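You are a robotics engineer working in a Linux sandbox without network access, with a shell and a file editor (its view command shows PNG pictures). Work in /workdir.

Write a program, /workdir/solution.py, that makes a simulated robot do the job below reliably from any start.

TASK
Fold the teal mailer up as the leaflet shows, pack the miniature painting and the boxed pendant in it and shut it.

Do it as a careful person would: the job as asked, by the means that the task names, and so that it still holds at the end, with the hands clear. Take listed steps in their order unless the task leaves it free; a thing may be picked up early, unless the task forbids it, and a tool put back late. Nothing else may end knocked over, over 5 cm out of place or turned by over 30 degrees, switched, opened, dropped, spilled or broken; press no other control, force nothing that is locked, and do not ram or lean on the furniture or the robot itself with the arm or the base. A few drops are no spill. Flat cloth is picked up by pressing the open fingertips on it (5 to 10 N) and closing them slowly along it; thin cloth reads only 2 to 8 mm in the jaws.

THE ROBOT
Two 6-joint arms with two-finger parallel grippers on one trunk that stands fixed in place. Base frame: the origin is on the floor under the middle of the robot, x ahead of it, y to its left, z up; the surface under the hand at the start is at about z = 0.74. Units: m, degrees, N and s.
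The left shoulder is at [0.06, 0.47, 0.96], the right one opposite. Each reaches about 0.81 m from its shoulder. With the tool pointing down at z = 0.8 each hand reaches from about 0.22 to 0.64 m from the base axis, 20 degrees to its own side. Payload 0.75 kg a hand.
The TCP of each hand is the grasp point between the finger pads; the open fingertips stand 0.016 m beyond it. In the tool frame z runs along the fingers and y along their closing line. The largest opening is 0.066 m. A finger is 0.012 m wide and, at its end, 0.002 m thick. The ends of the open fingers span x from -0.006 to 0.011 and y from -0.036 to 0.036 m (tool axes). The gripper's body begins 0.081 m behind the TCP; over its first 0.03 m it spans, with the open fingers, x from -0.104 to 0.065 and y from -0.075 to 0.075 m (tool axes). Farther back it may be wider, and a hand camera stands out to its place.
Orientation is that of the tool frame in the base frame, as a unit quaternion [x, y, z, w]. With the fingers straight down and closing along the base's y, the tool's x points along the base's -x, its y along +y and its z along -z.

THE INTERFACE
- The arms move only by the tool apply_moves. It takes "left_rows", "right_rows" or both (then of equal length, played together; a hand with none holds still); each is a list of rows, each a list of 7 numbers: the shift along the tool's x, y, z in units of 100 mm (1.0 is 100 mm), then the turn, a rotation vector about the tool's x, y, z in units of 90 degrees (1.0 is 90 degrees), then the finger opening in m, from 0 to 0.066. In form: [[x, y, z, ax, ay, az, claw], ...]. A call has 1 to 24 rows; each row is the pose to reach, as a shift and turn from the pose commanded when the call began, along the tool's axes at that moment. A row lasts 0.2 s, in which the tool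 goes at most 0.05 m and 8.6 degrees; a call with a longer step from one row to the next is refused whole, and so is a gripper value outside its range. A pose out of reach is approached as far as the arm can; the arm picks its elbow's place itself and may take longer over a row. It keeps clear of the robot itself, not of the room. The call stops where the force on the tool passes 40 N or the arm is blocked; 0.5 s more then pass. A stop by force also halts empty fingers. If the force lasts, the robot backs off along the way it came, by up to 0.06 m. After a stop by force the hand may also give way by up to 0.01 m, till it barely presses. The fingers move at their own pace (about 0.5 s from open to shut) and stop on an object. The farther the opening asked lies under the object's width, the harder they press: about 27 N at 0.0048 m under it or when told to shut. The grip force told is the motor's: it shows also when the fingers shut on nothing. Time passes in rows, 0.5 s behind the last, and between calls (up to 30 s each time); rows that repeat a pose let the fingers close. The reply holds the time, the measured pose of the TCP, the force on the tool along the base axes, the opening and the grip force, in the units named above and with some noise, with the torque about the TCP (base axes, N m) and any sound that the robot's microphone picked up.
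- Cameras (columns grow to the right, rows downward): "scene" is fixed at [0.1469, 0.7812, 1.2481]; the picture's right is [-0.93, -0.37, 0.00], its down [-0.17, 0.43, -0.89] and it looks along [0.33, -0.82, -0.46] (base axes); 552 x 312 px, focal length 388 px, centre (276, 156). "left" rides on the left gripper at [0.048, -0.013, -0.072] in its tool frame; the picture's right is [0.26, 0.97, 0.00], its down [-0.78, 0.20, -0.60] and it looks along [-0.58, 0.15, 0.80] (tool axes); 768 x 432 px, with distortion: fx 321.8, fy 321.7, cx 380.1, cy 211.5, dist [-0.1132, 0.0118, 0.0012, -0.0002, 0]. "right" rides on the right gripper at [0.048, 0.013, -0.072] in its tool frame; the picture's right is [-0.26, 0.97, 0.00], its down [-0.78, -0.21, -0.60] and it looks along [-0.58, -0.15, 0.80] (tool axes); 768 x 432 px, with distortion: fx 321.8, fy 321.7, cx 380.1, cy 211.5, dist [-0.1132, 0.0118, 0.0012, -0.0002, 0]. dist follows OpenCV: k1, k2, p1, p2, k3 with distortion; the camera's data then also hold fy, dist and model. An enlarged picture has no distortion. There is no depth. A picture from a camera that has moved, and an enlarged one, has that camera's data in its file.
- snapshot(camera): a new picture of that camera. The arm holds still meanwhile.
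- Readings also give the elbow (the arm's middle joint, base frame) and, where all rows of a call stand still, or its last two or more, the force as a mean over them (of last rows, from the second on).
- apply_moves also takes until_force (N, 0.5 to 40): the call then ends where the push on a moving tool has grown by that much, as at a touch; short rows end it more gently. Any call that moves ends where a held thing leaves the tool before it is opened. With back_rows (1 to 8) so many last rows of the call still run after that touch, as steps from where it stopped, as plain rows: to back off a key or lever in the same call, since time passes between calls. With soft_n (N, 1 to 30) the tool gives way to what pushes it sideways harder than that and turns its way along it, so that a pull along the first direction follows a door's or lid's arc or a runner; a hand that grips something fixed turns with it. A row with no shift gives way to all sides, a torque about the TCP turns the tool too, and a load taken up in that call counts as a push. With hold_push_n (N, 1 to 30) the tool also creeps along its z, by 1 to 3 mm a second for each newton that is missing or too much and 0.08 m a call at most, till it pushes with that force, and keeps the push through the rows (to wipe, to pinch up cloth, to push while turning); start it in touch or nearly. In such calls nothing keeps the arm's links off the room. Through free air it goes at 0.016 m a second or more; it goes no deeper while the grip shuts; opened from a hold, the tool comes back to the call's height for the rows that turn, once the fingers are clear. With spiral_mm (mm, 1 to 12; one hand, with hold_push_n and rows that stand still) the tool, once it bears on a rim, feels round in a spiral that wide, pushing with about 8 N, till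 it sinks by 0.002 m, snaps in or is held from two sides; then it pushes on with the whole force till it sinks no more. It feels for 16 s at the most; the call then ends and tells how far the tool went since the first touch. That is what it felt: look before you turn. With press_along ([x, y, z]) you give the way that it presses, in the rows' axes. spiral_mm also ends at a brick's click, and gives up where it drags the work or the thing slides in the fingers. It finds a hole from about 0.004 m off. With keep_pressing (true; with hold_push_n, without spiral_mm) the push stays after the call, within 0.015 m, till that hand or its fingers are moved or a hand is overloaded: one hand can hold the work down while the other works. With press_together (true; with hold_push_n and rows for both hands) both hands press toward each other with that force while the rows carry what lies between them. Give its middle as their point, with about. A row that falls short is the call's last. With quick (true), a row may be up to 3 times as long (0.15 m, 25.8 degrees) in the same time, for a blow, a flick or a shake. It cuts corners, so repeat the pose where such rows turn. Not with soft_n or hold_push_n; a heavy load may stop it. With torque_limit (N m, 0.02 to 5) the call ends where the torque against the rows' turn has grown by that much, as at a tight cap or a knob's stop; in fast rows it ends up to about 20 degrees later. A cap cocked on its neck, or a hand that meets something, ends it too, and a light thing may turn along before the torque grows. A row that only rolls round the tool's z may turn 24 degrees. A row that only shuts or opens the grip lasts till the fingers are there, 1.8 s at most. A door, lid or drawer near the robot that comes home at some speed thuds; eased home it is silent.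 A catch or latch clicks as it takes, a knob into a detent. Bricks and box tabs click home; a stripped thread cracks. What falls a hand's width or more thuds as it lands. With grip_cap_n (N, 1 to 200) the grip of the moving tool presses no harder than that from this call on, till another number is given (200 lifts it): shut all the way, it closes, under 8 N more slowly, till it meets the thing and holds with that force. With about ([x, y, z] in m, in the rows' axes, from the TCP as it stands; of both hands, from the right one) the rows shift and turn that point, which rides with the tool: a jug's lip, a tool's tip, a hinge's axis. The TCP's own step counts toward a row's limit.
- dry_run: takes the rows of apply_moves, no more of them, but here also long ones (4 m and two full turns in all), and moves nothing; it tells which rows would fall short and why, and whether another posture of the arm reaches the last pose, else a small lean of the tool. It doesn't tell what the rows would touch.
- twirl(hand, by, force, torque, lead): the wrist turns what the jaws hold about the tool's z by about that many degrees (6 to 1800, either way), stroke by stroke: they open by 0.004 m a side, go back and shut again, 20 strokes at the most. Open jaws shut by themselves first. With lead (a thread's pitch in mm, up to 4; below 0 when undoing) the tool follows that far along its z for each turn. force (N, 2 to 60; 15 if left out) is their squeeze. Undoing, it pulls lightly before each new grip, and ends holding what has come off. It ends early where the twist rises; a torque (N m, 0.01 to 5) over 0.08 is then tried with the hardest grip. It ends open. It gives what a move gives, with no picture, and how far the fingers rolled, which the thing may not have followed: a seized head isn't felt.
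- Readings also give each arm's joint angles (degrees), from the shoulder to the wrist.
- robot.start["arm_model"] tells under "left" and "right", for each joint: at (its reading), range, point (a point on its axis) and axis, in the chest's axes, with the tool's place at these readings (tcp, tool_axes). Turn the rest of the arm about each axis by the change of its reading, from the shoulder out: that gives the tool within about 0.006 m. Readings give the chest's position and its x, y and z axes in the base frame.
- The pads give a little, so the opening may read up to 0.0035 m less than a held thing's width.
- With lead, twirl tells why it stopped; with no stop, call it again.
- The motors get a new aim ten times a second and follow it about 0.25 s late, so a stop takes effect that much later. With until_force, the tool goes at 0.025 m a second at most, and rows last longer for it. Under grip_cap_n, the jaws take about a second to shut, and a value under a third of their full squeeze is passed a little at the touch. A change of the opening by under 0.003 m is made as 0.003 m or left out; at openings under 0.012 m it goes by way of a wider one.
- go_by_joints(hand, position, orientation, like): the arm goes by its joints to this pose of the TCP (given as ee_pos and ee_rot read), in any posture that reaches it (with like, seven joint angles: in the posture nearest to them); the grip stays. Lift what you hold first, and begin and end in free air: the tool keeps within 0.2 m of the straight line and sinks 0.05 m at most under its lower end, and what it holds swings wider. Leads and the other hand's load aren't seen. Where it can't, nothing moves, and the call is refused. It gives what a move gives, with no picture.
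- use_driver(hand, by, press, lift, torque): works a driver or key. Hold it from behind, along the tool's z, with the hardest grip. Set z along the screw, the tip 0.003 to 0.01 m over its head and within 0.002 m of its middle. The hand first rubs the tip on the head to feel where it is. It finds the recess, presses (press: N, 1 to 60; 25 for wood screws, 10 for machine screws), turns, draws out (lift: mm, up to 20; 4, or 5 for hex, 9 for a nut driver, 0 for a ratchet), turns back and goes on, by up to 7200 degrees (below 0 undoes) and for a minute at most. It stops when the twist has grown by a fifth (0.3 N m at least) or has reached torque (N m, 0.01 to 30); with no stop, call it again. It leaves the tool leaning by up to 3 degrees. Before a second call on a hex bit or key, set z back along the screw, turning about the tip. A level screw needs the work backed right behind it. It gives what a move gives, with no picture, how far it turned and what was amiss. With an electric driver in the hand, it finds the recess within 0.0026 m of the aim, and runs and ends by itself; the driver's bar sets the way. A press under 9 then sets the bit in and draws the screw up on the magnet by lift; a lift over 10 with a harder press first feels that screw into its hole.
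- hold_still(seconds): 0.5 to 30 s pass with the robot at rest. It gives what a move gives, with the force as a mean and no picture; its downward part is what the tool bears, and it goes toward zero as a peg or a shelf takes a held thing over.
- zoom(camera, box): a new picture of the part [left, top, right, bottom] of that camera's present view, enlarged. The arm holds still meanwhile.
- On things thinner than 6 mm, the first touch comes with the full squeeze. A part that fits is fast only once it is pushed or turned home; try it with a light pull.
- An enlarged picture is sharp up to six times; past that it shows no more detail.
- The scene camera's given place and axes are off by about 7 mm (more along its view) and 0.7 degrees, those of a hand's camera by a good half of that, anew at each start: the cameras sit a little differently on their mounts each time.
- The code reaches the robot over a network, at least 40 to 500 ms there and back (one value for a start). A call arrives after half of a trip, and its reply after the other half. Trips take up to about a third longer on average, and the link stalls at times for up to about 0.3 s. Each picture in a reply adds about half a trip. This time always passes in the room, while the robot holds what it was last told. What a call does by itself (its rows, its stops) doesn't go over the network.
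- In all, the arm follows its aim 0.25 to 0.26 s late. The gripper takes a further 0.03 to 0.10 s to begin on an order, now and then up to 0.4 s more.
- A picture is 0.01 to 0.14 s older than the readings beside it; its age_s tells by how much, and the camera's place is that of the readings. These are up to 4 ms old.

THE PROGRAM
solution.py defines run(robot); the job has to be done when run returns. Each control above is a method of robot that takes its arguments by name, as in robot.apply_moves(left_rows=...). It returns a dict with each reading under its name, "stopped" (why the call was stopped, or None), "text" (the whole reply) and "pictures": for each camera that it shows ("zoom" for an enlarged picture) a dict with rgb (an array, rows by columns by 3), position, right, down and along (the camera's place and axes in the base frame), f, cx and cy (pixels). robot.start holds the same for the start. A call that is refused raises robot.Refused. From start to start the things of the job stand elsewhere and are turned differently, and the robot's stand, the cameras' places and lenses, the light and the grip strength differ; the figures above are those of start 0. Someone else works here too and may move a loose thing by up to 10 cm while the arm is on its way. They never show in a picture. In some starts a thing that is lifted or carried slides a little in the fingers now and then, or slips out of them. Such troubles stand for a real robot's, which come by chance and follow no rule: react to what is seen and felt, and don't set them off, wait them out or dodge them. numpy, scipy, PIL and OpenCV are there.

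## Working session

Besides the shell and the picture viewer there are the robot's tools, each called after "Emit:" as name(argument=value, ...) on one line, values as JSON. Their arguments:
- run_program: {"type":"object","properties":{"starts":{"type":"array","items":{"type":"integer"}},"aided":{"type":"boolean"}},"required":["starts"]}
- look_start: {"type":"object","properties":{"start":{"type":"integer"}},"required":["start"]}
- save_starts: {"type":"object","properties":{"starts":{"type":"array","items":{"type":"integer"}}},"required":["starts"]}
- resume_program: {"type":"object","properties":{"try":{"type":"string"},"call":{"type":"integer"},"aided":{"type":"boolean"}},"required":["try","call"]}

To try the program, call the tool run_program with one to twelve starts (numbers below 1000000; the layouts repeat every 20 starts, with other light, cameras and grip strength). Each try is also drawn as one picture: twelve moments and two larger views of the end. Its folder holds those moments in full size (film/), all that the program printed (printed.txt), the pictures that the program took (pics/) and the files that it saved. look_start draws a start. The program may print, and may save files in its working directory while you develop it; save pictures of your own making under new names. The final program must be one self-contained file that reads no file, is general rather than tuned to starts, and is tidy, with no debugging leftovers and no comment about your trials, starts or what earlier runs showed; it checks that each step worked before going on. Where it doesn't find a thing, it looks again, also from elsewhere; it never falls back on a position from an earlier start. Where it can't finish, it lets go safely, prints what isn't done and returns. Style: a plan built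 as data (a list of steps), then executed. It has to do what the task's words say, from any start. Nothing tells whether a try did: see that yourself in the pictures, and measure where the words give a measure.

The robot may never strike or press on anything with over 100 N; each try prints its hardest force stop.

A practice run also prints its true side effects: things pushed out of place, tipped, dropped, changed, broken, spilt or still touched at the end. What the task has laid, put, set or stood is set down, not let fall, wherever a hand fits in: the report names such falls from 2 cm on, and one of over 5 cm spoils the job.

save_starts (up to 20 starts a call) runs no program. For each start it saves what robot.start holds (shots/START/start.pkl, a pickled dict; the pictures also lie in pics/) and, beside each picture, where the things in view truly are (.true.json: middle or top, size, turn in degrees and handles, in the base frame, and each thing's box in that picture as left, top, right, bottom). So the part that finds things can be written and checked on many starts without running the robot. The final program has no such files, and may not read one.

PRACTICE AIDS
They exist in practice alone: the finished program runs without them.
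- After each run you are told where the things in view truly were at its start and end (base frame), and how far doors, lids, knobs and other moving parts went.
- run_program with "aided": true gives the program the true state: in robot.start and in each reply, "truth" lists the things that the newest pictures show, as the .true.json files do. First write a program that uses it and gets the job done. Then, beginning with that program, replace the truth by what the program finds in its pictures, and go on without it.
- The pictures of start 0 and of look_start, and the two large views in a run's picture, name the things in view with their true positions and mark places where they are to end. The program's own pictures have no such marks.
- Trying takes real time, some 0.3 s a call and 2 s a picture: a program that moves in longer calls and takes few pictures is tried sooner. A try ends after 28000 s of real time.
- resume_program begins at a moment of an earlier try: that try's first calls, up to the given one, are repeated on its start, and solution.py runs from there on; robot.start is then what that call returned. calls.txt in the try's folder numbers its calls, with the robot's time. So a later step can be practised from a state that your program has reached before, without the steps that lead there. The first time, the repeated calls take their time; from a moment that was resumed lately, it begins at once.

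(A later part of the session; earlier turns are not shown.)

Emit:
run_program(starts=[6,0,2,17], aided=true)

```text
start 6: the program ran to its end; ended at 908 s after 481 calls; force stops 0; side effects: none; picture: runs/048_start6/film.png
truly, at the start (base frame, m): teal mailer middle [0.35, -0.008, 0.741], turned -108.0 degrees; miniature painting middle [0.365, 0.304, 0.748], turned -84.0 degrees; teal mailer inside top [0.354, -0.009, 0.743], turned -108.0 degrees; boxed pendant middle [0.338, -0.267, 0.749], turned -91.0 degrees; teal mailer right wall top middle [0.303, -0.152, 0.741], turned to -0.0 degrees (shut 90.0, open 0.0); teal mailer right outer wall middle [0.314, -0.12, 0.741], turned to -0.0 degrees (shut 90.0, open 0.0); teal mailer right inner wall middle [0.293, -0.182, 0.741], turned to -0.0 degrees (shut 90.0, open 0.0); teal mailer right back ear middle [0.392, -0.135, 0.741], turned to 0.0 degrees (shut 90.0, open 0.0); teal mailer right front ear middle [0.241, -0.085, 0.741], turned to -0.0 degrees (shut 90.0, open 0.0); teal mailer right lid wing middle [0.472, -0.152, 0.741], turned to 0.0 degrees (shut 90.0, open 0.0); teal mailer back wall middle [0.428, -0.034, 0.741], turned to -0.0 degrees (shut 90.0, open 0.0); teal mailer left front ear middle [0.308, 0.119, 0.741], turned to -0.0 degrees (shut 90.0, open 0.0); teal mailer front wall middle [0.274, 0.017, 0.741], turned to 0.0 degrees (shut 90.0, open 0.0); teal mailer left wall top middle [0.398, 0.135, 0.741], turned to -0.0 degrees (shut 90.0, open 0.0); teal mailer left inner wall middle [0.408, 0.165, 0.741], turned to -0.0 degrees (shut 90.0, open 0.0); teal mailer left outer wall middle [0.387, 0.104, 0.741], turned to -0.0 degrees (shut 90.0, open 0.0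)
truly, at the end (base frame, m): teal mailer middle [0.361, 0.0, 0.741], turned -90.0 degrees; miniature painting middle [0.455, 0.259, 0.748], turned -90.0 degrees; teal mailer inside top [0.365, 0.0, 0.743], turned -90.0 degrees; boxed pendant middle [0.43, -0.261, 0.749], turned -91.0 degrees; teal mailer left lid wing middle [0.415, 0.099, 0.851], turned to 0.1 degrees (shut 90.0, open 0.0); teal mailer right lid wing middle [0.415, -0.098, 0.851], turned to 1.1 degrees (shut 90.0, open 0.0); teal mailer left wall top middle [0.361, 0.086, 0.801], turned to 83.6 degrees (shut 90.0, open 0.0); teal mailer right inner wall middle [0.362, -0.182, 0.742], turned to -0.1 degrees (shut 90.0, open 0.0); teal mailer right wall top middle [0.362, -0.15, 0.742], turned to 0.3 degrees (shut 90.0, open 0.0); teal mailer right front ear middle [0.332, -0.084, 0.77], turned to 90.4 degrees (shut 90.0, open 0.0); teal mailer left outer wall middle [0.361, 0.089, 0.771], turned to 89.5 degrees (shut 90.0, open 0.0); teal mailer left inner wall middle [0.361, 0.082, 0.773], turned to 95.7 degrees (shut 90.0, open 0.0); teal mailer right outer wall middle [0.362, -0.118, 0.741], turned to -0.0 degrees (shut 90.0, open 0.0); teal mailer left back ear middle [0.39, 0.086, 0.77], turned to 89.4 degrees (shut 90.0, open 0.0); teal mailer right back ear middle [0.391, -0.084, 0.77], turned to 91.6 degrees (shut 90.0, open 0.0); teal mailer tuck flap middle [0.417, 0.001, 0.926], turned to -0.2 degrees (shut 90.0, open 0.0)
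truly, parts that move: teal mailer right wall top turns from 90 (shut) to 0 (open) degrees: -0 at the start, -0 to 0.6 on the way, 0.3 at the end; teal mailer right outer wall turns from 90 (shut) to 0 (open) degrees: -0 at the start, -0.1 to 0.2 on the way, -0 at the end; teal mailer right inner wall turns from 90 (shut) to 0 (open) degrees: -0 at the start, -0.1 to -0 on the way, -0.1 at the end; teal mailer right back ear turns from 90 (shut) to 0 (open) degrees: 0 at the start, -1.2 to 157.1 on the way, 91.6 at the end; teal mailer right front ear turns from 90 (shut) to 0 (open) degrees: -0 at the start, -19.7 to 154.8 on the way, 90.4 at the end; teal mailer right lid wing turns from 90 (shut) to 0 (open) degrees: 0 at the start, -0.1 to 13.6 on the way, 1.1 at the end; teal mailer back wall turns from 90 (shut) to 0 (open) degrees: -0 at the start, -0 to 90.7 on the way, 88.8 at the end; teal mailer left front ear turns from 90 (shut) to 0 (open) degrees: -0 at the start, -19.7 to 158.4 on the way, 89.4 at the end
step 18, 907 s, real 2030 s; roll the left side in x5 False

start 0: the program ran to its end; ended at 965 s after 476 calls; force stops 0; side effects: none; picture: runs/048_start0/film.png
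truly, at the start (base frame, m): teal mailer middle [0.357, -0.114, 0.741], turned -26.0 degrees; miniature painting middle [0.338, 0.28, 0.748], turned -59.0 degrees; teal mailer inside top [0.359, -0.11, 0.743], turned -26.0 degrees; boxed pendant middle [0.349, -0.319, 0.749], turned -107.0 degrees; teal mailer right front ear middle [0.418, -0.233, 0.741], turned to -0.0 degrees (shut 90.0, open 0.0); teal mailer front wall middle [0.321, -0.186, 0.741], turned to 0.0 degrees (shut 90.0, open 0.0); teal mailer left lid wing middle [0.34, 0.074, 0.741], turned to 0.0 degrees (shut 90.0, open 0.0); teal mailer right outer wall middle [0.463, -0.166, 0.741], turned to -0.0 degrees (shut 90.0, open 0.0); teal mailer left back ear middle [0.296, 0.005, 0.741], turned to 0.0 degrees (shut 90.0, open 0.0); teal mailer right wall top middle [0.492, -0.181, 0.741], turned to -0.0 degrees (shut 90.0, open 0.0); teal mailer lid middle [0.428, 0.03, 0.741], turned to -0.0 degrees (shut 90.0, open 0.0); teal mailer right inner wall middle [0.521, -0.195, 0.741], turned to -0.0 degrees (shut 90.0, open 0.0); teal mailer tuck flap middle [0.462, 0.098, 0.741], turned to -0.0 degrees (shut 90.0, open 0.0); teal mailer back wall middle [0.393, -0.041, 0.741], turned to -0.0 degrees (shut 90.0, open 0.0); teal mailer left front ear middle [0.225, -0.137, 0.741], turned to -0.0 degrees (shut 90.0, open 0.0); teal mailer left outer wall middle [0.251, -0.061, 0.741], turned to -0.0 degrees (shut 90.0, open 0.0)
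truly, at the end (base frame, m): teal mailer middle [0.372, -0.033, 0.741], turned -86.0 degrees; miniature painting middle [0.44, 0.258, 0.748], turned -90.0 degrees; teal mailer inside top [0.376, -0.033, 0.743], turned -86.0 degrees; boxed pendant middle [0.349, -0.319, 0.749], turned -107.0 degrees; teal mailer right lid wing middle [0.433, -0.127, 0.851], turned to 1.1 degrees (shut 90.0, open 0.0); teal mailer right front ear middle [0.349, -0.119, 0.77], turned to 92.3 degrees (shut 90.0, open 0.0); teal mailer left lid wing middle [0.418, 0.069, 0.851], turned to 0.3 degrees (shut 90.0, open 0.0); teal mailer right inner wall middle [0.386, -0.215, 0.742], turned to -0.1 degrees (shut 90.0, open 0.0); teal mailer right wall top middle [0.384, -0.183, 0.742], turned to 0.2 degrees (shut 90.0, open 0.0); teal mailer right outer wall middle [0.381, -0.151, 0.742], turned to 0.0 degrees (shut 90.0, open 0.0); teal mailer right back ear middle [0.408, -0.116, 0.77], turned to 89.0 degrees (shut 90.0, open 0.0); teal mailer left wall top middle [0.365, 0.052, 0.801], turned to 82.1 degrees (shut 90.0, open 0.0); teal mailer tuck flap middle [0.428, -0.029, 0.926], turned to 0.2 degrees (shut 90.0, open 0.0); teal mailer left outer wall middle [0.365, 0.055, 0.771], turned to 89.6 degrees (shut 90.0, open 0.0); teal mailer left inner wall middle [0.366, 0.048, 0.773], turned to 97.1 degrees (shut 90.0, open 0.0); teal mailer lid middle [0.426, -0.029, 0.85], turned to -0.6 degrees (shut 90.0, open 0.0)
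truly, parts that move: teal mailer right front ear turns from 90 (shut) to 0 (open) degrees: -0 at the start, -17.1 to 158 on the way, 92.3 at the end; teal mailer front wall turns from 90 (shut) to 0 (open) degrees: 0 at the start, 0 to 142.6 on the way, 88.5 at the end; teal mailer left lid wing turns from 90 (shut) to 0 (open) degrees: 0 at the start, 0 to 0.4 on the way, 0.3 at the end; teal mailer right outer wall turns from 90 (shut) to 0 (open) degrees: -0 at the start, -0.1 to 0.7 on the way, 0 at the end; teal mailer left back ear turns from 90 (shut) to 0 (open) degrees: 0 at the start, -8.4 to 156.1 on the way, 89.4 at the end; teal mailer right wall top turns from 90 (shut) to 0 (open) degrees: -0 at the start, -0 to 0.5 on the way, 0.2 at the end; teal mailer lid turns from 90 (shut) to 0 (open) degrees: -0 at the start, -1.8 to 14.4 on the way, -0.6 at the end; teal mailer right inner wall turns from 90 (shut) to 0 (open) degrees: -0 at the start, -0.1 to -0 on the way, -0.1 at the end
step 18, 964 s, real 2267 s; lay the mailer straight x3 True | roll the left side in x5 False

start 2: the program ran to its end; ended at 203 s after 121 calls; force stops 0; side effects: mailer is still touched; picture: runs/048_start2/film.png
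truly, at the start (base frame, m): teal mailer middle [0.333, 0.111, 0.741], turned -152.0 degrees; miniature painting middle [0.349, 0.415, 0.748], turned -75.0 degrees; teal mailer inside top [0.335, 0.108, 0.743], turned -152.0 degrees; boxed pendant middle [0.291, -0.186, 0.749], turned -80.0 degrees; teal mailer right back ear middle [0.276, -0.009, 0.741], turned to 0.0 degrees (shut 90.0, open 0.0); teal mailer right lid wing middle [0.322, -0.077, 0.741], turned to 0.0 degrees (shut 90.0, open 0.0); teal mailer right outer wall middle [0.229, 0.056, 0.741], turned to -0.0 degrees (shut 90.0, open 0.0); teal mailer back wall middle [0.372, 0.04, 0.741], turned to -0.0 degrees (shut 90.0, open 0.0); teal mailer right wall top middle [0.2, 0.041, 0.741], turned to -0.0 degrees (shut 90.0, open 0.0); teal mailer right inner wall middle [0.172, 0.026, 0.741], turned to -0.0 degrees (shut 90.0, open 0.0); teal mailer lid middle [0.409, -0.03, 0.741], turned to -0.0 degrees (shut 90.0, open 0.0); teal mailer left front ear middle [0.391, 0.232, 0.741], turned to -0.0 degrees (shut 90.0, open 0.0); teal mailer right front ear middle [0.201, 0.131, 0.741], turned to -0.0 degrees (shut 90.0, open 0.0); teal mailer tuck flap middle [0.444, -0.097, 0.741], turned to -0.0 degrees (shut 90.0, open 0.0); teal mailer front wall middle [0.296, 0.183, 0.741], turned to 0.0 degrees (shut 90.0, open 0.0); teal mailer left back ear middle [0.466, 0.091, 0.741], turned to 0.0 degrees (shut 90.0, open 0.0)
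truly, at the end (base frame, m): teal mailer middle [0.321, 0.045, 0.741], turned -71.0 degrees; miniature painting middle [0.349, 0.415, 0.748], turned -75.0 degrees; teal mailer inside top [0.325, 0.046, 0.743], turned -71.0 degrees; boxed pendant middle [0.238, -0.209, 0.749], turned -83.0 degrees; teal mailer front wall middle [0.245, 0.019, 0.742], turned to 0.3 degrees (shut 90.0, open 0.0); teal mailer back wall middle [0.398, 0.071, 0.741], turned to 0.0 degrees (shut 90.0, open 0.0); teal mailer right front ear middle [0.281, -0.083, 0.742], turned to 0.3 degrees (shut 90.0, open 0.0); teal mailer left back ear middle [0.362, 0.172, 0.742], turned to 0.2 degrees (shut 90.0, open 0.0); teal mailer left outer wall middle [0.284, 0.156, 0.741], turned to 0.0 degrees (shut 90.0, open 0.0); teal mailer right outer wall middle [0.359, -0.067, 0.741], turned to 0.0 degrees (shut 90.0, open 0.0); teal mailer right back ear middle [0.431, -0.032, 0.741], turned to 0.0 degrees (shut 90.0, open 0.0); teal mailer lid middle [0.473, 0.096, 0.742], turned to -0.0 degrees (shut 90.0, open 0.0); teal mailer left front ear middle [0.212, 0.121, 0.742], turned to 0.1 degrees (shut 90.0, open 0.0); teal mailer left wall top middle [0.273, 0.188, 0.742], turned to 0.5 degrees (shut 90.0, open 0.0); teal mailer right wall top middle [0.37, -0.098, 0.742], turned to 0.5 degrees (shut 90.0, open 0.0); teal mailer left lid wing middle [0.442, 0.189, 0.742], turned to 0.2 degrees (shut 90.0, open 0.0)
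truly, parts that move: teal mailer right back ear turns from 90 (shut) to 0 (open) degrees: 0 at the start, -0.2 to 0.2 on the way, 0 at the end; teal mailer right lid wing turns from 90 (shut) to 0 (open) degrees: 0 at the start, 0 to 0.3 on the way, 0.3 at the end; teal mailer right outer wall turns from 90 (shut) to 0 (open) degrees: -0 at the start, -0.1 to 0.1 on the way, 0 at the end; teal mailer back wall turns from 90 (shut) to 0 (open) degrees: -0 at the start, -0.1 to -0 on the way, 0 at the end; teal mailer right wall top turns from 90 (shut) to 0 (open) degrees: -0 at the start, -0 to 0.5 on the way, 0.5 at the end; teal mailer right inner wall turns from 90 (shut) to 0 (open) degrees: -0 at the start, -0 to -0 on the way, -0 at the end; teal mailer lid turns from 90 (shut) to 0 (open) degrees: -0 at the start, -0 to -0 on the way, -0 at the end; teal mailer left front ear turns from 90 (shut) to 0 (open) degrees: -0 at the start, -0 to 0.1 on the way, 0.1 at the end
step 5, 203 s, real 394 s; move the boxed pendant out of the way: the boxed pendant does not keep still | lay the mailer straight x4 True | crease the front wall: a pose was out of reach | crease the front wall: a pose was out of reach | crease the front wall: a pose was out of reach | crease the front wall: a pose was out of reach | crease the front wall: a pose was out of reach | crease the front wall x1 False

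start 17: the program ran to its end; ended at 911 s after 442 calls; force stops 0; side effects: none; picture: runs/048_start17/film.png
truly, at the start (base frame, m): teal mailer middle [0.461, 0.16, 0.741], turned -57.0 degrees; miniature painting middle [0.513, 0.411, 0.748], turned -79.0 degrees; teal mailer inside top [0.465, 0.163, 0.743], turned -57.0 degrees; boxed pendant middle [0.481, -0.19, 0.749], turned -57.0 degrees; teal mailer right front ear middle [0.454, 0.027, 0.741], turned to -0.0 degrees (shut 90.0, open 0.0); teal mailer left front ear middle [0.336, 0.206, 0.741], turned to -0.0 degrees (shut 90.0, open 0.0); teal mailer left wall top middle [0.378, 0.286, 0.741], turned to -0.0 degrees (shut 90.0, open 0.0); teal mailer left outer wall middle [0.397, 0.259, 0.741], turned to -0.0 degrees (shut 90.0, open 0.0); teal mailer left inner wall middle [0.361, 0.313, 0.741], turned to -0.0 degrees (shut 90.0, open 0.0); teal mailer front wall middle [0.394, 0.116, 0.741], turned to 0.0 degrees (shut 90.0, open 0.0); teal mailer left back ear middle [0.469, 0.294, 0.741], turned to 0.0 degrees (shut 90.0, open 0.0); teal mailer right outer wall middle [0.526, 0.062, 0.741], turned to -0.0 degrees (shut 90.0, open 0.0); teal mailer right wall top middle [0.545, 0.034, 0.741], turned to -0.0 degrees (shut 90.0, open 0.0); teal mailer right inner wall middle [0.562, 0.008, 0.741], turned to -0.0 degrees (shut 90.0, open 0.0); teal mailer back wall middle [0.529, 0.205, 0.741], turned to -0.0 degrees (shut 90.0, open 0.0); teal mailer left lid wing middle [0.541, 0.331, 0.741], turned to 0.0 degrees (shut 90.0, open 0.0)
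truly, at the end (base frame, m): teal mailer middle [0.368, -0.014, 0.741], turned -87.0 degrees; miniature painting middle [0.513, 0.411, 0.748], turned -79.0 degrees; teal mailer inside top [0.372, -0.013, 0.743], turned -87.0 degrees; boxed pendant middle [0.437, -0.264, 0.749], turned -86.0 degrees; teal mailer right lid wing middle [0.427, -0.109, 0.851], turned to 0.1 degrees (shut 90.0, open 0.0); teal mailer left lid wing middle [0.416, 0.088, 0.851], turned to 1.0 degrees (shut 90.0, open 0.0); teal mailer right front ear middle [0.343, -0.099, 0.77], turned to 92.6 degrees (shut 90.0, open 0.0); teal mailer left wall top middle [0.363, 0.071, 0.801], turned to 82.4 degrees (shut 90.0, open 0.0); teal mailer right inner wall middle [0.378, -0.196, 0.742], turned to -0.1 degrees (shut 90.0, open 0.0); teal mailer right wall top middle [0.376, -0.164, 0.742], turned to 0.3 degrees (shut 90.0, open 0.0); teal mailer right outer wall middle [0.374, -0.132, 0.742], turned to 0.0 degrees (shut 90.0, open 0.0); teal mailer left front ear middle [0.334, 0.07, 0.77], turned to 89.4 degrees (shut 90.0, open 0.0); teal mailer left outer wall middle [0.363, 0.075, 0.771], turned to 89.6 degrees (shut 90.0, open 0.0); teal mailer right back ear middle [0.402, -0.096, 0.77], turned to 92.6 degrees (shut 90.0, open 0.0); teal mailer left inner wall middle [0.364, 0.068, 0.773], turned to 96.9 degrees (shut 90.0, open 0.0); teal mailer left back ear middle [0.393, 0.073, 0.77], turned to 89.4 degrees (shut 90.0, open 0.0)
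truly, parts that move: teal mailer right front ear turns from 90 (shut) to 0 (open) degrees: -0 at the start, -18.5 to 158.3 on the way, 92.6 at the end; teal mailer left front ear turns from 90 (shut) to 0 (open) degrees: -0 at the start, -18.5 to 162.4 on the way, 89.4 at the end; teal mailer left wall top turns from 90 (shut) to 0 (open) degrees: -0 at the start, -0 to 89 on the way, 82.4 at the end; teal mailer left outer wall turns from 90 (shut) to 0 (open) degrees: -0 at the start, -0.1 to 91.1 on the way, 89.6 at the end; teal mailer left inner wall turns from 90 (shut) to 0 (open) degrees: -0 at the start, -0 to 111.6 on the way, 96.9 at the end; teal mailer front wall turns from 90 (shut) to 0 (open) degrees: 0 at the start, -0.1 to 143.1 on the way, 88.3 at the end; teal mailer left back ear turns from 90 (shut) to 0 (open) degrees: 0 at the start, -1.2 to 155.5 on the way, 89.4 at the end; teal mailer right outer wall turns from 90 (shut) to 0 (open) degrees: -0 at the start, -0.1 to 0.9 on the way, 0 at the end
step 18, 910 s, real 2133 s; roll the left side in x5 False
```

```bash
cd /workdir; grep -v "  mv" runs/048_start6/log.txt | cut -c1-230 | head -100
```

```text
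   0     0 ACT find the things
  22    36 CAL True ['178/187', '200/208', '183/188', '219/224', '199/205', '183/192', '176/181', '194/204', '259/269', '262/282', '300/310'] [array([ 1.1,  0.1, -0.1, -2.3,  1.5,  1. ]), array([ 1.6,  0.4, -0.3, -4.3, -0.4,  0. ]
  24    48 ITEM miniature painting False ['0/138', '0/122', '0/128', '0/56', '0/62'] [390.   0.   0.] (array([365., 304., 748.]), -84.0, 0)
  24    48 ITEM miniature painting True ['118/126', '94/127', '0/0', '95/113', '0/0'] [362.2 303.9 -85.5] (array([365., 304., 748.]), -84.0, 0)
  24    48 ITEM boxed pendant False ['0/116', '0/105', '0/106', '0/29', '0/50'] [390.   0.   0.] (array([ 338., -267.,  749.]), -91.0, 0)
  24    48 ITEM boxed pendant False ['0/90', '0/89', '0/0', '2/101', '0/0'] [390. 360.   0.] (array([ 338., -267.,  749.]), -91.0, 0)
  24    48 ITEM boxed pendant True ['122/129', '38/38', '103/105', '0/0', '105/105'] [ 340.2 -270.    -1. ] (array([ 338., -267.,  749.]), -91.0, 0)
  24    48 PLACES 1 0.2 {'flat': array([355.,   0., -90.]), 'home': array([355.,   0., -90.])}
  24    48 STEP 1 find the things True x1 [350 -8 -108] 
  27    48 LOOK True ['301/311', '232/238', '202/215'] [ 350.4   -8.9 -107.7]  off [ 0.4 -0.9  0.3]
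  28    48 ITEM miniature painting True ['112/126'] [363.1 294.  -83.8] (array([365., 304., 748.]), -84.0, 0)
  28    48 ACT move the miniature painting out of the way
  32    58 ITEM miniature painting True ['83/116', '107/126'] [361.9 303.1 -84.2] (array([365., 304., 748.]), -84.0, 0)
  35    59 ITEM miniature painting True ['72/106', '108/126'] [361.5 303.1 -84.2] (array([365., 304., 748.]), -84.0, 0)
  38    61 ITEM miniature painting True ['87/114', '105/117'] [362.  303.2 -84. ] (array([365., 304., 748.]), -84.0, 0)
  50    78 LOOK True ['301/311', '235/240', '202/213'] [ 350.4   -8.9 -107.8]  off [ 0.4 -0.9  0.3]
  51    78 ITEM miniature painting True ['101/127'] [454.6 248.1  89.5] (array([455., 259., 748.]), -90.0, 0)
  51    78 STEP 2 move the miniature painting out of the way True x1 [350 -8 -108] 
  52    78 ITEM boxed pendant True ['119/124'] [ 339.6 -273.    -0.7] (array([ 338., -267.,  749.]), -91.0, 0)
  52    78 ACT move the boxed pendant out of the way
  56    85 ITEM boxed pendant True ['103/104', '114/118'] [ 339.6 -268.2   -0.9] (array([ 338., -267.,  749.]), -91.0, 0)
  59    87 ITEM boxed pendant True ['104/104', '115/119'] [ 339.9 -267.8   -0.9] (array([ 338., -267.,  749.]), -91.0, 0)
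  70   103 LOOK True ['300/311', '234/238', '206/216'] [ 350.4   -8.9 -107.7]  off [ 0.4 -0.9  0.3]
  71   103 ITEM boxed pendant True ['105/106'] [ 434.1 -274.3   89.7] (array([ 430., -261.,  749.]), -91.0, 0)
  71   103 STEP 3 move the boxed pendant out of the way True x1 [350 -8 -108] 
  71   103 ACT lay the mailer straight
  74   110 LOOK True ['256/267'] [ 350.3   -8.8 -107.8]  off [ 0.3 -0.8  0.2]
  82   126 LOOK True ['325/335', '227/234', '225/231'] [355.9  -1.6 -92.7]  off [-0.1 -0.6  0.3]
  82   126 STEP 4 lay the mailer straight True x1 [356 -1 -93] 
  82   126 ACT crease the front wall
  87   138 LOOK True ['323/334', '227/236'] [356.   -1.7 -92.6]  off [ 0.  -0.7  0.4]
  92   142 LOOK True ['296/307', '189/199'] [357.5  -0.1 -92.7]  off [ 0.5 -0.1  0.3]
 108   178 LOOK True ['332/349', '202/211'] [358.    0.2 -92.7] fw=7 off [-0.  -0.8  0.3]
 108   178 STEP 5 crease the front wall True x1 [358 1 -93] fw=7
 108   178 ACT fold the front wall up
 136   229 LOOK True ['262/323', '238/271'] [358.6   0.5 -92.8] fw=84 off [ 0.6 -0.5  0.2] lfe 0/-7 rfe -0/-7
 136   229 STEP 6 fold the front wall up True x1 [358 1 -93] fw=84 lfe=-7 rfe=-7
 136   229 ACT crease the back wall
 142   242 LOOK True ['299/362', '274/303', '204/215'] [358.2   0.7 -92.9]  off [ 0.2 -0.3  0.1] lfe 0/-7 rfe -0/-7
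 146   248 LOOK True ['301/372', '206/217'] [357.9   0.9 -92.9]  off [-0.1 -0.1  0.1] lfe 0/-7 rfe -0/-7
 151   252 LOOK True ['284/350', '171/184'] [358.2   0.9 -92.9]  off [ 0.2 -0.1  0.2] lfe 0/-7 rfe -0/-7
 169   291 LOOK True ['306/375', '160/172'] [358.1   0.4 -93.3] bw=3 off [0.1 0.4 0.7] lfe 0/-7 rfe -0/-7
 169   291 STEP 7 crease the back wall True x1 [358 0 -94] bw=2 fw=84 lfe=-7 rfe=-7
 169   291 ACT lift the back wall
 188   329 LOOK True ['296/368', '151/164'] [357.8   0.5 -93.4] bw=28 off [-0.2  0.5  0.6] lfe 0/-7 rfe -0/-7
 188   329 STEP 8 lift the back wall True x1 [358 0 -94] bw=27 fw=84 lfe=-7 rfe=-7
 188   329 ACT fold the back wall up
 193   337 LOOK True ['309/382', '271/304', '190/204'] [358.3   0.2 -93.4]  off [0.3 0.2 0.6] lfe 0/-7 rfe -0/-7
 198   348 LOOK True ['190/207', '191/204'] [358.1   0.6 -93.4]  off [0.1 0.6 0.6] lfe 0/-7 rfe -0/-7
 203   352 LOOK True ['211/249', '179/196'] [359.1  -0.2 -93.5]  off [0.1 0.8 0.5] lfe 0/-7 rfe -0/-7
 224   397 LOOK True ['135/155', '187/197'] [359.1  -1.6 -93.8] bw=81 off [ 0.1 -0.6  0.2] lfe 0/-7 rfe -0/-7
 224   397 STEP 9 fold the back wall up True x1 [359 -1 -94] bw=81 fw=84 lfe=-7 rfe=-7
 224   397 ACT draw the mailer to the middle
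 230   417 LOOK True ['208/275'] [359.   -4.6 -93.7]  off [ 0.  -2.6  0.3] lfe 0/-7 rfe -0/-7
 238   433 LOOK True ['267/298', '211/217', '219/227'] [358.2  -0.6 -90.8]  off [ 0.2 -0.6  0.2] lfe 0/-7 rfe -0/-7
 238   433 STEP 10 draw the mailer to the middle True x1 [358 0 -91] bw=81 fw=84 lfe=-7 rfe=-7
 238   433 ACT fold the right back ear in
 243   443 LOOK True ['268/300', '218/226'] [358.6  -0.3 -90.7]  off [ 0.6 -0.3  0.3] lfe 0/-7 rfe -0/-7
 248   448 LOOK True ['242/276', '205/212'] [358.9   0.  -90.7]  off [0.9 0.  0.3] lfe 0/-7 rfe -0/-7
 258   472 LOOK True ['248/282', '214/221'] [357.6  -0.1 -90.8] bw=71 rbe=93 off [-0.4 -0.1  0.2] lfe 0/-7 rfe -0/-7
 258   472 STEP 11 fold the right back ear in True x1 [358 0 -91] bw=71 fw=84 lfe=-7 rbe=92 rfe=-7
 258   472 ACT fold the right front ear in
 268   499 LOOK True ['267/287', '210/226'] [357.3   0.  -90.8] fw=78 rfe=87 off [-0.7  0.   0.2] lfe 0/-7 rfe 87/91
 268   499 STEP 12 fold the right front ear in True x1 [358 0 -91] bw=71 fw=77 lfe=-7 rbe=92 rfe=91
 268   499 ACT fold the left back ear in
 274   510 LOOK True ['308/333', '182/190', '223/236'] [357.    0.7 -90.8]  off [-1.  -0.3  0.2] lfe 0/-7
 279   520 LOOK True ['308/332', '184/191'] [357.6   0.2 -90.7]  off [-0.4 -0.8  0.3] lfe 0/-7 rfe 94/91
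 284   524 LOOK True ['278/309', '152/173'] [358.    0.1 -90.7]  off [ 0.  -0.9  0.3] lfe 0/-7 rfe 94/91
 294   549 LOOK True ['300/322', '160/180'] [357.6  -0.4 -90.7] bw=69 lbe=94 off [-0.4 -1.4  0.3] lfe 0/-7 rfe 95/91
 294   549 STEP 13 fold the left back ear in True x1 [358 1 -91] bw=69 fw=77 lbe=92 lfe=-7 rbe=92 rfe=91
 294   549 ACT fold the left front ear in
 304   576 LOOK True ['327/342', '160/181'] [357.3  -0.6 -90.7] fw=76 lfe=93 off [-0.7 -1.6  0.3] lfe 1/93!! lbe 95/92 rfe 95/91
 304   576 STEP 14 fold the left front ear in True x1 [358 1 -91] bw=69 fw=76 lbe=92 lfe=93 rbe=92 rfe=91
 304   576 ACT set the front wall upright
 312   589 LOOK True ['303/338', '153/183'] [357.9  -0.6 -90.7] fw=85 off [-0.1 -1.6  0.3] lbe 96/92 rfe 95/91
 312   589 STEP 15 set the front wall upright True x1 [358 1 -91] bw=69 fw=85 lbe=92 lfe=93 rbe=92 rfe=91
 312   589 ACT set the back wall upright
 322   614 LOOK True ['277/309', '158/187'] [358.   -1.  -90.6] bw=81 off [-0.  -2.   0.4] lbe 96/92 rfe 95/91
 322   614 STEP 16 set the back wall upright True x1 [358 1 -91] bw=81 fw=85 lbe=92 lfe=93 rbe=92 rfe=91
 322   614 ACT crease the left side
 338   642 LOOK True ['255/292', '155/191'] [357.8  -0.8 -90.6] lwt=7 liw=7 off [-0.2 -1.8  0.4] lbe 96/92 rfe 95/91
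 338   642 STEP 17 crease the left side True x1 [358 1 -91] bw=81 fw=85 lbe=92 lfe=93 liw=14 rbe=92 rfe=91
 338   642 ACT roll the left side in
 363   684 NOTE ['heard: click']
 369   694 LOOK True ['273/279', '250/258', '284/299'] [358.4  -0.7 -90.1] low=90 lwt=74 liw=76 off [-0.6 -0.7  0.9] lbe 96/89 lwt 74/85 liw 76/94 rfe 96/91
 369   694 ACT roll the left side in
 374   704 LOOK True ['277/282', '249/259'] [359.1  -1.9 -90. ]  off [ 0.1 -1.9  1. ] lwt 74/85 liw 76/94 rfe 97/91
 379   708 LOOK True ['216/242', '196/225'] [360.   -1.3 -90.1]  off [ 1.  -2.3  0.9] liw 76/94 rfe 97/91 rbe 95/92
 397   747 LOOK True ['271/277', '246/255', '283/299'] [358.8   1.2 -90.4] low=90 lwt=74 liw=76 off [-0.2 -0.8  0.6] lbe 96/89 lwt 74/84 liw 76/95 rfe 97/91
 397   747 ACT roll the left side in
 402   757 LOOK True ['274/282', '244/257'] [359.5  -0.1 -90.3]  off [ 0.5 -2.1  0.7] lwt 74/84 liw 76/95 rfe 97/91 rbe 94/92
 407   762 LOOK True ['216/234', '201/229'] [360.3   0.3 -90.3]  off [ 0.3 -1.7  0.7] liw 76/95 rfe 97/91 rbe 95/92
 425   801 LOOK True ['274/281', '248/254', '281/297'] [358.8  -5.1 -89.6] low=90 lwt=72 liw=73 off [-0.2 -1.1  0.5] lbe 96/89 lwt 72/84 liw 73/96 rfe 97/91 rbe 94/92
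 425   801 ACT roll the left side in
 430   811 LOOK True ['276/285', '249/258'] [359.4  -6.4 -89.4]  off [ 0.4 -2.4  0.6] lwt 72/84 liw 73/96 rfe 97/91
 435   816 LOOK True ['220/244', '202/228'] [360.2  -6.  -89.5]  off [ 0.2 -2.   0.5] liw 73/96 rfe 97/91 rbe 94/92
 453   854 LOOK True ['268/277', '241/249', '290/306'] [360.2  -1.1 -89.1] low=89 lwt=76 liw=79 off [-0.8 -0.1  0.9] lbe 95/89 lwt 76/83 liw 79/96 rfe 97/90
 453   854 ACT roll the left side in
 458   864 LOOK True ['272/280', '240/249'] [361.1  -2.4 -89. ]  off [ 0.1 -1.4  1. ] lwt 76/83 liw 79/96 rfe 97/90
 463   868 LOOK True ['220/235', '202/216'] [361.8  -2.1 -89. ]  off [ 0.8 -2.1  1. ] liw 79/96 rfe 97/90 rbe 94/92
```

```bash
cd /workdir; awk '/STEP 17/{f=1} f{print; n++} n>32{exit}' runs/048_start6/log.txt | cut -c1-170; for s in 0 17; do grep -n "click" runs/048_start$s/log.txt; grep  "STEP 1[4-8]" runs/048_start$s/log.txt | cut -c1-200;  grep -A8 "click" runs/048_start$s/log.txt | cut -c1-170; done; grep -B3 -A6 "click" runs/044_start6/printed.txt | cut -c1-200
```

```text
 338   642 STEP 17 crease the left side True x1 [358 1 -91] bw=81 fw=85 lbe=92 lfe=93 liw=14 rbe=92 rfe=91
 338   642 ACT roll the left side in
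 339   646   mv  l [240.  -4.  60.] e[-1.1 -0.9  0.1] g0 [358 1 -91] 
 340   647   mv  l [230.  -4.  16.] e[ 0.5 -0.3  1.3] g0 [358 1 -91] 
 341   648   mv  l [224.  -4.   6.] e[-0.9  0.2  0. ] g0 [358 1 -91] 
 342   649   mv  l [207.  -4.   6.] e[ 4.7  1.2 -1.6] g0 f[-1.  0.  0.] [358 1 -91] 
 343   650   mv  l [203.  -4.  19.] e[ 3.4  1.8 -0.6] g0 f[-2.  0.  1.] [358 1 -91] liw=23 lwt=5
 344   651   mv  l [195.  -4.  38.] e[0.4 1.3 0.1] g0 f[-2.  0.  1.] [358 1 -91] liw=30 low=4 lwt=10
 345   653   mv  l [174.  -4.  70.] e[-3.  -2.6  0.5] g0 f[-2.  0.  1.] [358 1 -91] liw=34 low=21 lwt=12
 346   654   mv  l [142.  -4.  90.] e[-0.7 -2.9 -2.2] g0 f[-2.  0.  1.] [358 1 -91] liw=38 low=39
 347   656   mv  l [115.  -4.  90.] e[-1.2 -2.2 -0.5] g0 f[-2.  0.  1.] [358 1 -91] liw=30 low=64 lwt=8
 348   657   mv  l [94. -4. 81.] e[-1.4 -1.9 -0.1] g0 f[-2.  0.  1.] [358 1 -91] liw=25 low=84 lwt=6
 349   658   mv  l [82. -4. 79.] e[-1.8 -2.8 -1. ] g12 f[-4. -0. -3.] [358 1 -91] liw=32 low=91 lwt=11
 350   659   mv  l [80. -4. 75.] e[-3.5 -3.1 -0.7] g18 f[-5.  0. -6.] [358 1 -91] lbe=95 lfe=98 liw=41 lwt=19
 351   660   mv  l [75. -4. 72.] e[-2.6 -3.2 -2.3] g24 f[-3.  0. -8.] [358 1 -91] lbe=92 lfe=94 lwt=41
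 352   662   mv  l [71. -4. 66.] e[ 2.8 -3.1 -6.2] g21 f[-0. -0. -9.] [358 1 -91] lbe=95 liw=40 low=88 lwt=76
 353   663   mv  l [68. -4. 61.] e[ 3.3 -2.4 -7.3] g25 f[ 2.  0. -8.] [358 1 -91] lbe=90 liw=45 lwt=85
 354   665   mv  l [65. -4. 55.] e[ 5.3 -1.1 -5.2] g28 f[ 3. -0. -5.] [358 1 -91] lfe=90 liw=50 lwt=87
 355   666   mv  l [58. -4. 42.] e[ 5.5  0.8 -4.2] g35 f[ 2. -0. -3.] [358 1 -91] liw=57
 356   670   mv  r [190. -15. 130.] e[ 2.1  0.4 -4.1] g0 [358 1 -91] 
 358   677   mv  r [200. -36. 170.] e[ 1.5 -0.5 -3.5] g63 [358 1 -91] 
 359   678   mv  l [55. -4. 27.] e[ 6.2  2.7 -2.3] g35 f[ 2. -0. -1.] [359 6 -92] liw=60
 360   679   mv  l [56. -4. 17.] e[ 6.1  3.  -0.1] g35 f[ 1. -0. -0.] [359 6 -92] liw=64
 361   681   mv  l [90. -4. 11.] e[-1.1  1.8  4.8] g8 [359 4 -91] liw=110 lwt=70
 362   682   mv  l [89. -2. 10.] e[-0.2  0.3  5.6] g8 f[  0.   0. -10.] [359 4 -91] liw=108 lwt=72
 363   684 NOTE ['heard: click']
 363   684   mv  l [89. -2. 15.] e[ 4.5  0.2 -8.1] g40 [359 0 -91] bw=88 fw=88 liw=94 lwt=85
 364   686   mv  l [ 88. -25.  85.] e[ 2.3 -1.5 -1.7] g40 [359 0 -91] 
 366   694   mv  l [200. -40. 170.] e[ 0.3 -0.4 -2.6] g63 [359 0 -91] 
 369   694 LOOK True ['273/279', '250/258', '284/299'] [358.4  -0.7 -90.1] low=90 lwt=74 liw=76 off [-0.6 -0.7  0.9] lbe 96/89 lwt 74/85 liw 76/94 rfe 96/91
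 369   694 ACT roll the left side in
 371   702   mv  r [190. -15. 130.] e[-0.9  1.5  1.2] g0 [359 0 -91] 
 372   704   mv  r [ 56. -14.  90.] e[ 1.4 -0.5  0.6] g0 [359 0 -91] 
327: 385   781 NOTE ['heard: click']
 298   609 STEP 14 fold the left front ear in True x1 [361 -5 -90] bw=70 fw=75 lbe=92 lfe=95 rbe=90 rfe=93
 306   624 STEP 15 set the front wall upright True x1 [361 -4 -90] bw=70 fw=84 lbe=92 lfe=95 rbe=90 rfe=93
 316   650 STEP 16 set the back wall upright True x1 [361 -4 -90] bw=81 fw=84 lbe=92 lfe=95 rbe=90 rfe=93
 332   680 STEP 17 crease the left side True x1 [361 -4 -90] bw=81 fw=84 lbe=92 lfe=95 liw=17 rbe=90 rfe=93
 476   964 STEP 18 roll the left side in False x5 [372 -33 -86] bw=89 fw=88 lbe=89 lfe=89 liw=97 low=90 lwt=82 rbe=89 rfe=92
 385   781 NOTE ['heard: click']
 385   781   mv  l [87. -4. 11.] e[0.8 0.5 2.3] g9 f[  0.   0. -10.] [362 -6 -89] bw=88 fw=88 liw=98 lwt=83
 386   783   mv  l [88. -3. 13.] e[ 3.6 -1.  -6.9] g40 [362 -12 -88] 
 387   785   mv  l [ 88. -25.  85.] e[ 0.8 -0.2 -1.2] g40 [362 -12 -88] 
 389   793   mv  l [207. -39. 170.] e[ 1.   0.6 -0.6] g64 [362 -12 -88] 
 392   793 LOOK True ['120/120', '239/247', '275/287'] [362.3 -10.9 -88.1] low=90 lwt=70 liw=72 off [ 0.3  1.1 -0.1] lfe 95/89 lbe 98/89 lwt 70/82 liw 72/97 rfe 101/93
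 392   793 ACT roll the left side in
 394   802   mv  r [190. -15. 130.] e[ 0.9 -0.3 -0.8] g0 [362 -12 -88] 
 395   804   mv  r [ 56. -14.  90.] e[ 0.8 -0.2 -0.3] g0 [362 -12 -88] 
303: 355   730 NOTE ['heard: click']
 297   615 STEP 14 fold the left front ear in True x1 [364 -1 -91] bw=71 fw=75 lbe=92 lfe=96 rbe=93 rfe=93
 305   630 STEP 15 set the front wall upright True x1 [364 -1 -91] bw=71 fw=85 lbe=92 lfe=96 rbe=93 rfe=93
 315   656 STEP 16 set the back wall upright True x1 [364 -1 -91] bw=82 fw=85 lbe=92 lfe=96 rbe=93 rfe=93
 331   686 STEP 17 crease the left side True x1 [364 -1 -91] bw=82 fw=85 lbe=92 lfe=96 liw=18 rbe=93 rfe=93
 442   910 STEP 18 roll the left side in False x5 [368 -14 -87] bw=89 fw=88 lbe=89 lfe=89 liw=97 low=90 lwt=82 rbe=93 rfe=93
 355   730 NOTE ['heard: click']
 355   730   mv  l [89. -4.  9.] e[ 0.4 -0.2 -0.3] g9 f[  0.   0. -10.] [365 3 -90] bw=88 fw=86 liw=98 lwt=83
 356   732   mv  l [90. -4.  8.] e[ 2.1  1.9 -1.2] g40 [366 -5 -90] fw=88
 357   734   mv  l [ 88. -25.  85.] e[ 2.1 -1.2 -1.9] g40 [364 -4 -89] 
 359   742   mv  l [200. -50. 170.] e[ 1.3 -0.1 -0.7] g64 [364 -4 -89] 
 362   742 LOOK True ['206/229', '281/289', '264/276'] [368.   -3.7 -89.3] low=90 lwt=66 liw=65 off [ 4.   0.3 -0.3] lfe 93/89 lbe 99/89!! low 39/90!! lwt 66/82 liw 65/97
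 362   742 ACT roll the left side in
 364   751   mv  r [190. -15. 130.] e[ 0.9 -1.  -1. ] g0 [364 -4 -89] 
 365   752   mv  r [ 56. -14.  90.] e[ 0.8 -1.  -0.4] g0 [364 -4 -89] 
   152 aim [56. -4. 17.] err [ 5.4  4.4 -1. ] g 34 push [ 0.9  0.  -0.5] felt [ 7. -3.  4.] [364.  -6.] y-91 t0 bw=88 fw=89 lwt=94 riw=54 row=89 rwt=98
== step 21 done, call 249, t 459 [364.  -6.] y-91 t0 bw=88 fw=89 lbe=89 lfe=89 liw=86 low=90 lwt=94 rbe=89 rfe=89 riw=54 row=89 rwt=98
   squeezed aim [90. -4. 11.] err [-0.5  2.9  5.5] g 8 push [0. 0. 0.] felt [-4.  4. -2.] [365.  -5.] y-93 t0 bw=88 fw=89 lwt=94 riw=110 row=90 rwt=70
NOTE ['heard: click']
   slid aim [90. -1. 10.] err [-0.6  0.8  1.8] g 9 push [  0.   0. -10.] felt [ 7. -6. 17.] [365.  -5.] y-93 t0 bw=89 fw=89 lwt=94 riw=99 row=90 rwt=81
   opened aim [89. -0. 12.] err [ 3.8  2.5 -6. ] g 40 push [0. 0. 0.] felt [ 5. -2.  0.] [370.   2.] y-93 t0 bw=89 fw=89 lwt=93 riw=97 row=90 rwt=82
   on aim [83. -4. 64.] err [-0.8  0.6  1.4] g 0 push [0. 0. 0.] felt [-1.  0.  3.] [370.   2.] y-93 t0 bw=89 fw=89 lwt=93 riw=97 row=90 rwt=82
   17 aim [83. -4. 64.] err [ 0.1  0.5 -2.3] g 0 push [  0.   0. -17.] felt [ 1. -0. 17.] [370.   2.] y-93 t1 bw=89 fw=89 lwt=93 riw=87 row=90 rwt=92
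== step 22 done, call 258, t 475 [369.   1.] y-94 t0 bw=89 fw=89 lbe=89 lfe=89 liw=86 low=90 lwt=93 rbe=89 rfe=89 riw=87 row=90 rwt=92
   hold aim [-9. -0.  3.] err [ 0.7  1.6 -0.2] g 50 push [  0.   0. -24.] felt [-6. -5. 28.] [370.   0.] y-94 t0 
```

```bash
cd /workdir; grep -v "  mv" runs/048_start2/log.txt | cut -c1-200 | sed -n 2,60p; grep -B12 -A3 "TROUBLE crease" runs/048_start2/log.txt | cut -c1-200 | head -40
```

```text
  22    35 CAL True ['173/182', '164/173', '150/160', '163/167', '234/252', '196/206', '134/146', '187/192', '322/336', '260/265', '257/266'] [array([ 0.6, -0.3,  0.4, -2.1,  0.1, -2.8]), array([ 0. ,
  24    48 ITEM miniature painting False ['0/128', '0/70', '0/126', '0/58', '0/71'] [390.   0.   0.] (array([349., 415., 748.]), -75.0, 0)
  24    48 ITEM miniature painting True ['102/127', '98/128', '0/0', '116/127', '0/0'] [348.9 415.1 -76. ] (array([349., 415., 748.]), -75.0, 0)
  24    48 ITEM boxed pendant True ['103/105', '0/0', '101/104', '0/0', '60/60'] [ 290.6 -187.8   10.1] (array([ 291., -186.,  749.]), -80.0, 0)
  24    48 PLACES -1 0.156 {'flat': array([320.,  40., -70.]), 'home': array([355.,   0., -90.])}
  24    48 STEP 1 find the things True x1 [333 111 -152] 
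  27    48 LOOK True ['286/295', '200/208', '199/208'] [ 333.2  110.  -152. ]  off [ 0.2 -1.  -0. ]
  28    48 ITEM miniature painting True ['106/127'] [348.4 406.2 -75.5] (array([349., 415., 748.]), -75.0, 0)
  28    48 STEP 2 move the miniature painting out of the way True x0 [333 111 -152] 
  29    48 ITEM boxed pendant True ['103/104'] [ 287.8 -199.4   10.2] (array([ 291., -186.,  749.]), -80.0, 0)
  29    48 ACT move the boxed pendant out of the way
  33    57 ITEM boxed pendant True ['104/104', '103/104'] [ 291.1 -187.3   10.1] (array([ 291., -186.,  749.]), -80.0, 0)
  36    58 ITEM boxed pendant True ['105/105', '103/104'] [ 290.8 -186.6   10.1] (array([ 291., -186.,  749.]), -80.0, 0)
  39    59 ITEM boxed pendant True ['18/44', '82/83'] [ 235.8 -208.2    6.8] (array([ 238., -209.,  749.]), -83.0, 0)
  42    61 ITEM boxed pendant True ['104/105', '82/83'] [ 237.7 -211.1    6.4] (array([ 238., -209.,  749.]), -83.0, 0)
  43    62 TROUBLE move the boxed pendant out of the way: the boxed pendant does not keep still
  50    73 LOOK True ['285/295', '200/207', '201/209'] [ 333.3  110.1 -152. ]  off [ 0.3 -0.9 -0. ]
  51    73 ITEM boxed pendant True ['84/85'] [ 234.9 -219.9    6.1] (array([ 238., -209.,  749.]), -83.0, 0)
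  51    73 STEP 3 move the boxed pendant out of the way True x1 [333 111 -152] 
  51    73 ACT lay the mailer straight
  55    82 LOOK True ['231/238'] [ 332.9  110.  -152. ]  off [-0.1 -1.  -0. ]
  64    97 LOOK True ['265/274', '172/175', '196/203'] [ 297.8   99.8 -129.2]  off [-0.2 -1.2 -0.2]
  64    97 ACT lay the mailer straight
  68   105 LOOK True ['197/202'] [ 297.4   99.8 -129.3]  off [-0.6 -1.2 -0.3]
  77   121 LOOK True ['302/306', '157/161', '211/219'] [ 259.    79.8 -101.5]  off [-0.  -1.2 -0.4]
  77   121 ACT lay the mailer straight
  81   130 LOOK True ['228/233'] [ 258.4   79.5 -101.5]  off [-0.6 -1.5 -0.5]
  90   147 LOOK True ['329/338', '189/195', '258/265'] [315.   49.3 -73.5]  off [-1.  -0.7 -0.5]
  90   147 ACT lay the mailer straight
  94   156 LOOK True ['246/253'] [315.4  48.8 -73.4]  off [-0.6 -1.2 -0.4]
 102   172 LOOK True ['313/322', '190/199', '261/264'] [320.1  45.5 -71.4]  off [-0.9 -0.5 -0.4]
 102   172 STEP 4 lay the mailer straight True x4 [321 46 -71] 
 102   172 ACT crease the front wall
 107   182 LOOK True ['258/265', '259/262'] [320.1  45.3 -71.4]  off [-0.9 -0.7 -0.4]
 112   186 LOOK True ['256/263', '229/232'] [321.   43.6 -71.3]  off [ 0.  -1.4 -0.3]
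 116   199 NOTE ["right hand out of reach, approached as far as the arm can: row 2 (row 2: the arm would meet the robot's body; short by 0.003 m and 0.0 degrees)"]
 116   199 TROUBLE crease the front wall: a pose was out of reach
 117   200 NOTE ["right hand out of reach, approached as far as the arm can: row 1 (row 1: the arm would meet the robot's body; short by 0.007 m and 1.0 degrees)"]
 117   200 TROUBLE crease the front wall: a pose was out of reach
 118   201 NOTE ["right hand out of reach, approached as far as the arm can: row 1 (row 1: the arm would meet the robot's body; short by 0.007 m and 1.0 degrees)"]
 118   201 TROUBLE crease the front wall: a pose was out of reach
 119   201 NOTE ["right hand out of reach, approached as far as the arm can: row 1 (row 1: the arm would meet the robot's body; short by 0.007 m and 1.0 degrees)"]
 119   201 TROUBLE crease the front wall: a pose was out of reach
 120   202 NOTE ["right hand out of reach, approached as far as the arm can: row 1 (row 1: the arm would meet the robot's body; short by 0.007 m and 1.0 degrees)"]
 120   202 TROUBLE crease the front wall: a pose was out of reach
 120   202 STEP 5 crease the front wall False x1 [321 45 -71] 
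 121   203 NOTE ["right hand out of reach, approached as far as the arm can: row 1 (row 1: the arm would meet the robot's body; short by 0.007 m and 1.0 degrees)"]
 102   172 ACT crease the front wall
 104   181   mv  l [100.  -0. 110.] e[0.4 0.5 0.2] g0 [321 46 -71] 
 105   182   mv  l [ 6. 22. 60.] e[1.7 0.1 0.6] g0 [321 46 -71] 
 107   182 LOOK True ['258/265', '259/262'] [320.1  45.3 -71.4]  off [-0.9 -0.7 -0.4]
 108   184   mv  l [ 6. 22. 12.] e[-1.6  1.2  1.6] g0 [321 46 -71] 
 109   185   mv  l [ 6. 22.  3.] e[-3.4  1.4  3.2] g0 [321 46 -71] 
 110   186   mv  l [ 6. 22.  3.] e[-4.8  1.9  2.6] g0 f[  0.   0. -22.] [321 45 -71] 
 112   186 LOOK True ['256/263', '229/232'] [321.   43.6 -71.3]  off [ 0.  -1.4 -0.3]
 114   197   mv  r [120. -80. 110.] e[0.7 2.  1.4] g66 [321 45 -71] 
 115   198   mv  r [  32. -117.   40.] e[ 1.8 -1.8  0.2] g66 [321 45 -71] 
 116   199 NOTE ["right hand out of reach, approached as far as the arm can: row 2 (row 2: the arm would meet the robot's body; short by 0.003 m and 0.0 degrees)"]
 116   199   mv  r [  33. -119.    7.] e[0. 0. 0.] g66 [321 45 -71] 
 116   199 TROUBLE crease the front wall: a pose was out of reach
 117   200 NOTE ["right hand out of reach, approached as far as the arm can: row 1 (row 1: the arm would meet the robot's body; short by 0.007 m and 1.0 degrees)"]
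 117   200   mv  r [ 32. -86.   9.] e[0. 0. 0.] g66 [321 45 -71] 
 117   200 TROUBLE crease the front wall: a pose was out of reach
 118   201 NOTE ["right hand out of reach, approached as far as the arm can: row 1 (row 1: the arm would meet the robot's body; short by 0.007 m and 1.0 degrees)"]
 118   201   mv  r [ 32. -86.   9.] e[0. 0. 0.] g66 [321 45 -71] 
 118   201 TROUBLE crease the front wall: a pose was out of reach
 119   201 NOTE ["right hand out of reach, approached as far as the arm can: row 1 (row 1: the arm would meet the robot's body; short by 0.007 m and 1.0 degrees)"]
 119   201   mv  r [ 32. -86.   9.] e[0. 0. 0.] g66 [321 45 -71] 
 119   201 TROUBLE crease the front wall: a pose was out of reach
 120   202 NOTE ["right hand out of reach, approached as far as the arm can: row 1 (row 1: the arm would meet the robot's body; short by 0.007 m and 1.0 degrees)"]
 120   202   mv  r [ 32. -86.   9.] e[0. 0. 0.] g66 [321 45 -71] 
 120   202 TROUBLE crease the front wall: a pose was out of reach
 120   202 STEP 5 crease the front wall False x1 [321 45 -71] 
 121   203 NOTE ["right hand out of reach, approached as far as the arm can: row 1 (row 1: the arm would meet the robot's body; short by 0.007 m and 1.0 degrees)"]
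 121   203   mv  r [ 32. -86.   9.] e[0. 0. 0.] g66 [321 45 -71] 
```

```bash
cd /workdir; python3 - <<'E'
import cv2,numpy as np,glob
a=cv2.imread('runs/048_start2/room.png'); a=cv2.resize(a,None,fx=1.8,fy=1.8)
b=cv2.imread(glob.glob('shots/2/pics/*scene.png')[0]); c=cv2.imread(glob.glob('shots/10/pics/*scene.png')[0])
f=sorted(glob.glob('runs/048_start2/film/*')); print(f)
d=cv2.imread(f[-1]); d=cv2.resize(d,(552,int(552*d.shape[0]/d.shape[1])))
im=np.zeros((660,1110,3),np.uint8); im[:a.shape[0],:a.shape[1]]=a; im[:312,558:1110]=b; im[330:642,558:1110]=c; im[330:330+min(330,d.shape[0]),:552]=d[:330]
cv2.imwrite('tmp/a.png',im)
E
```

```text
['runs/048_start2/film/00_0s.png', 'runs/048_start2/film/01_7s.png', 'runs/048_start2/film/02_30s.png', 'runs/048_start2/film/03_43s.png', 'runs/048_start2/film/04_56s.png', 'runs/048_start2/film/05_80s.png', 'runs/048_start2/film/06_95s.png', 'runs/048_start2/film/07_120s.png', 'runs/048_start2/film/08_139s.png', 'runs/048_start2/film/09_154s.png', 'runs/048_start2/film/10_192s.png', 'runs/048_start2/film/11_203s.png']
```

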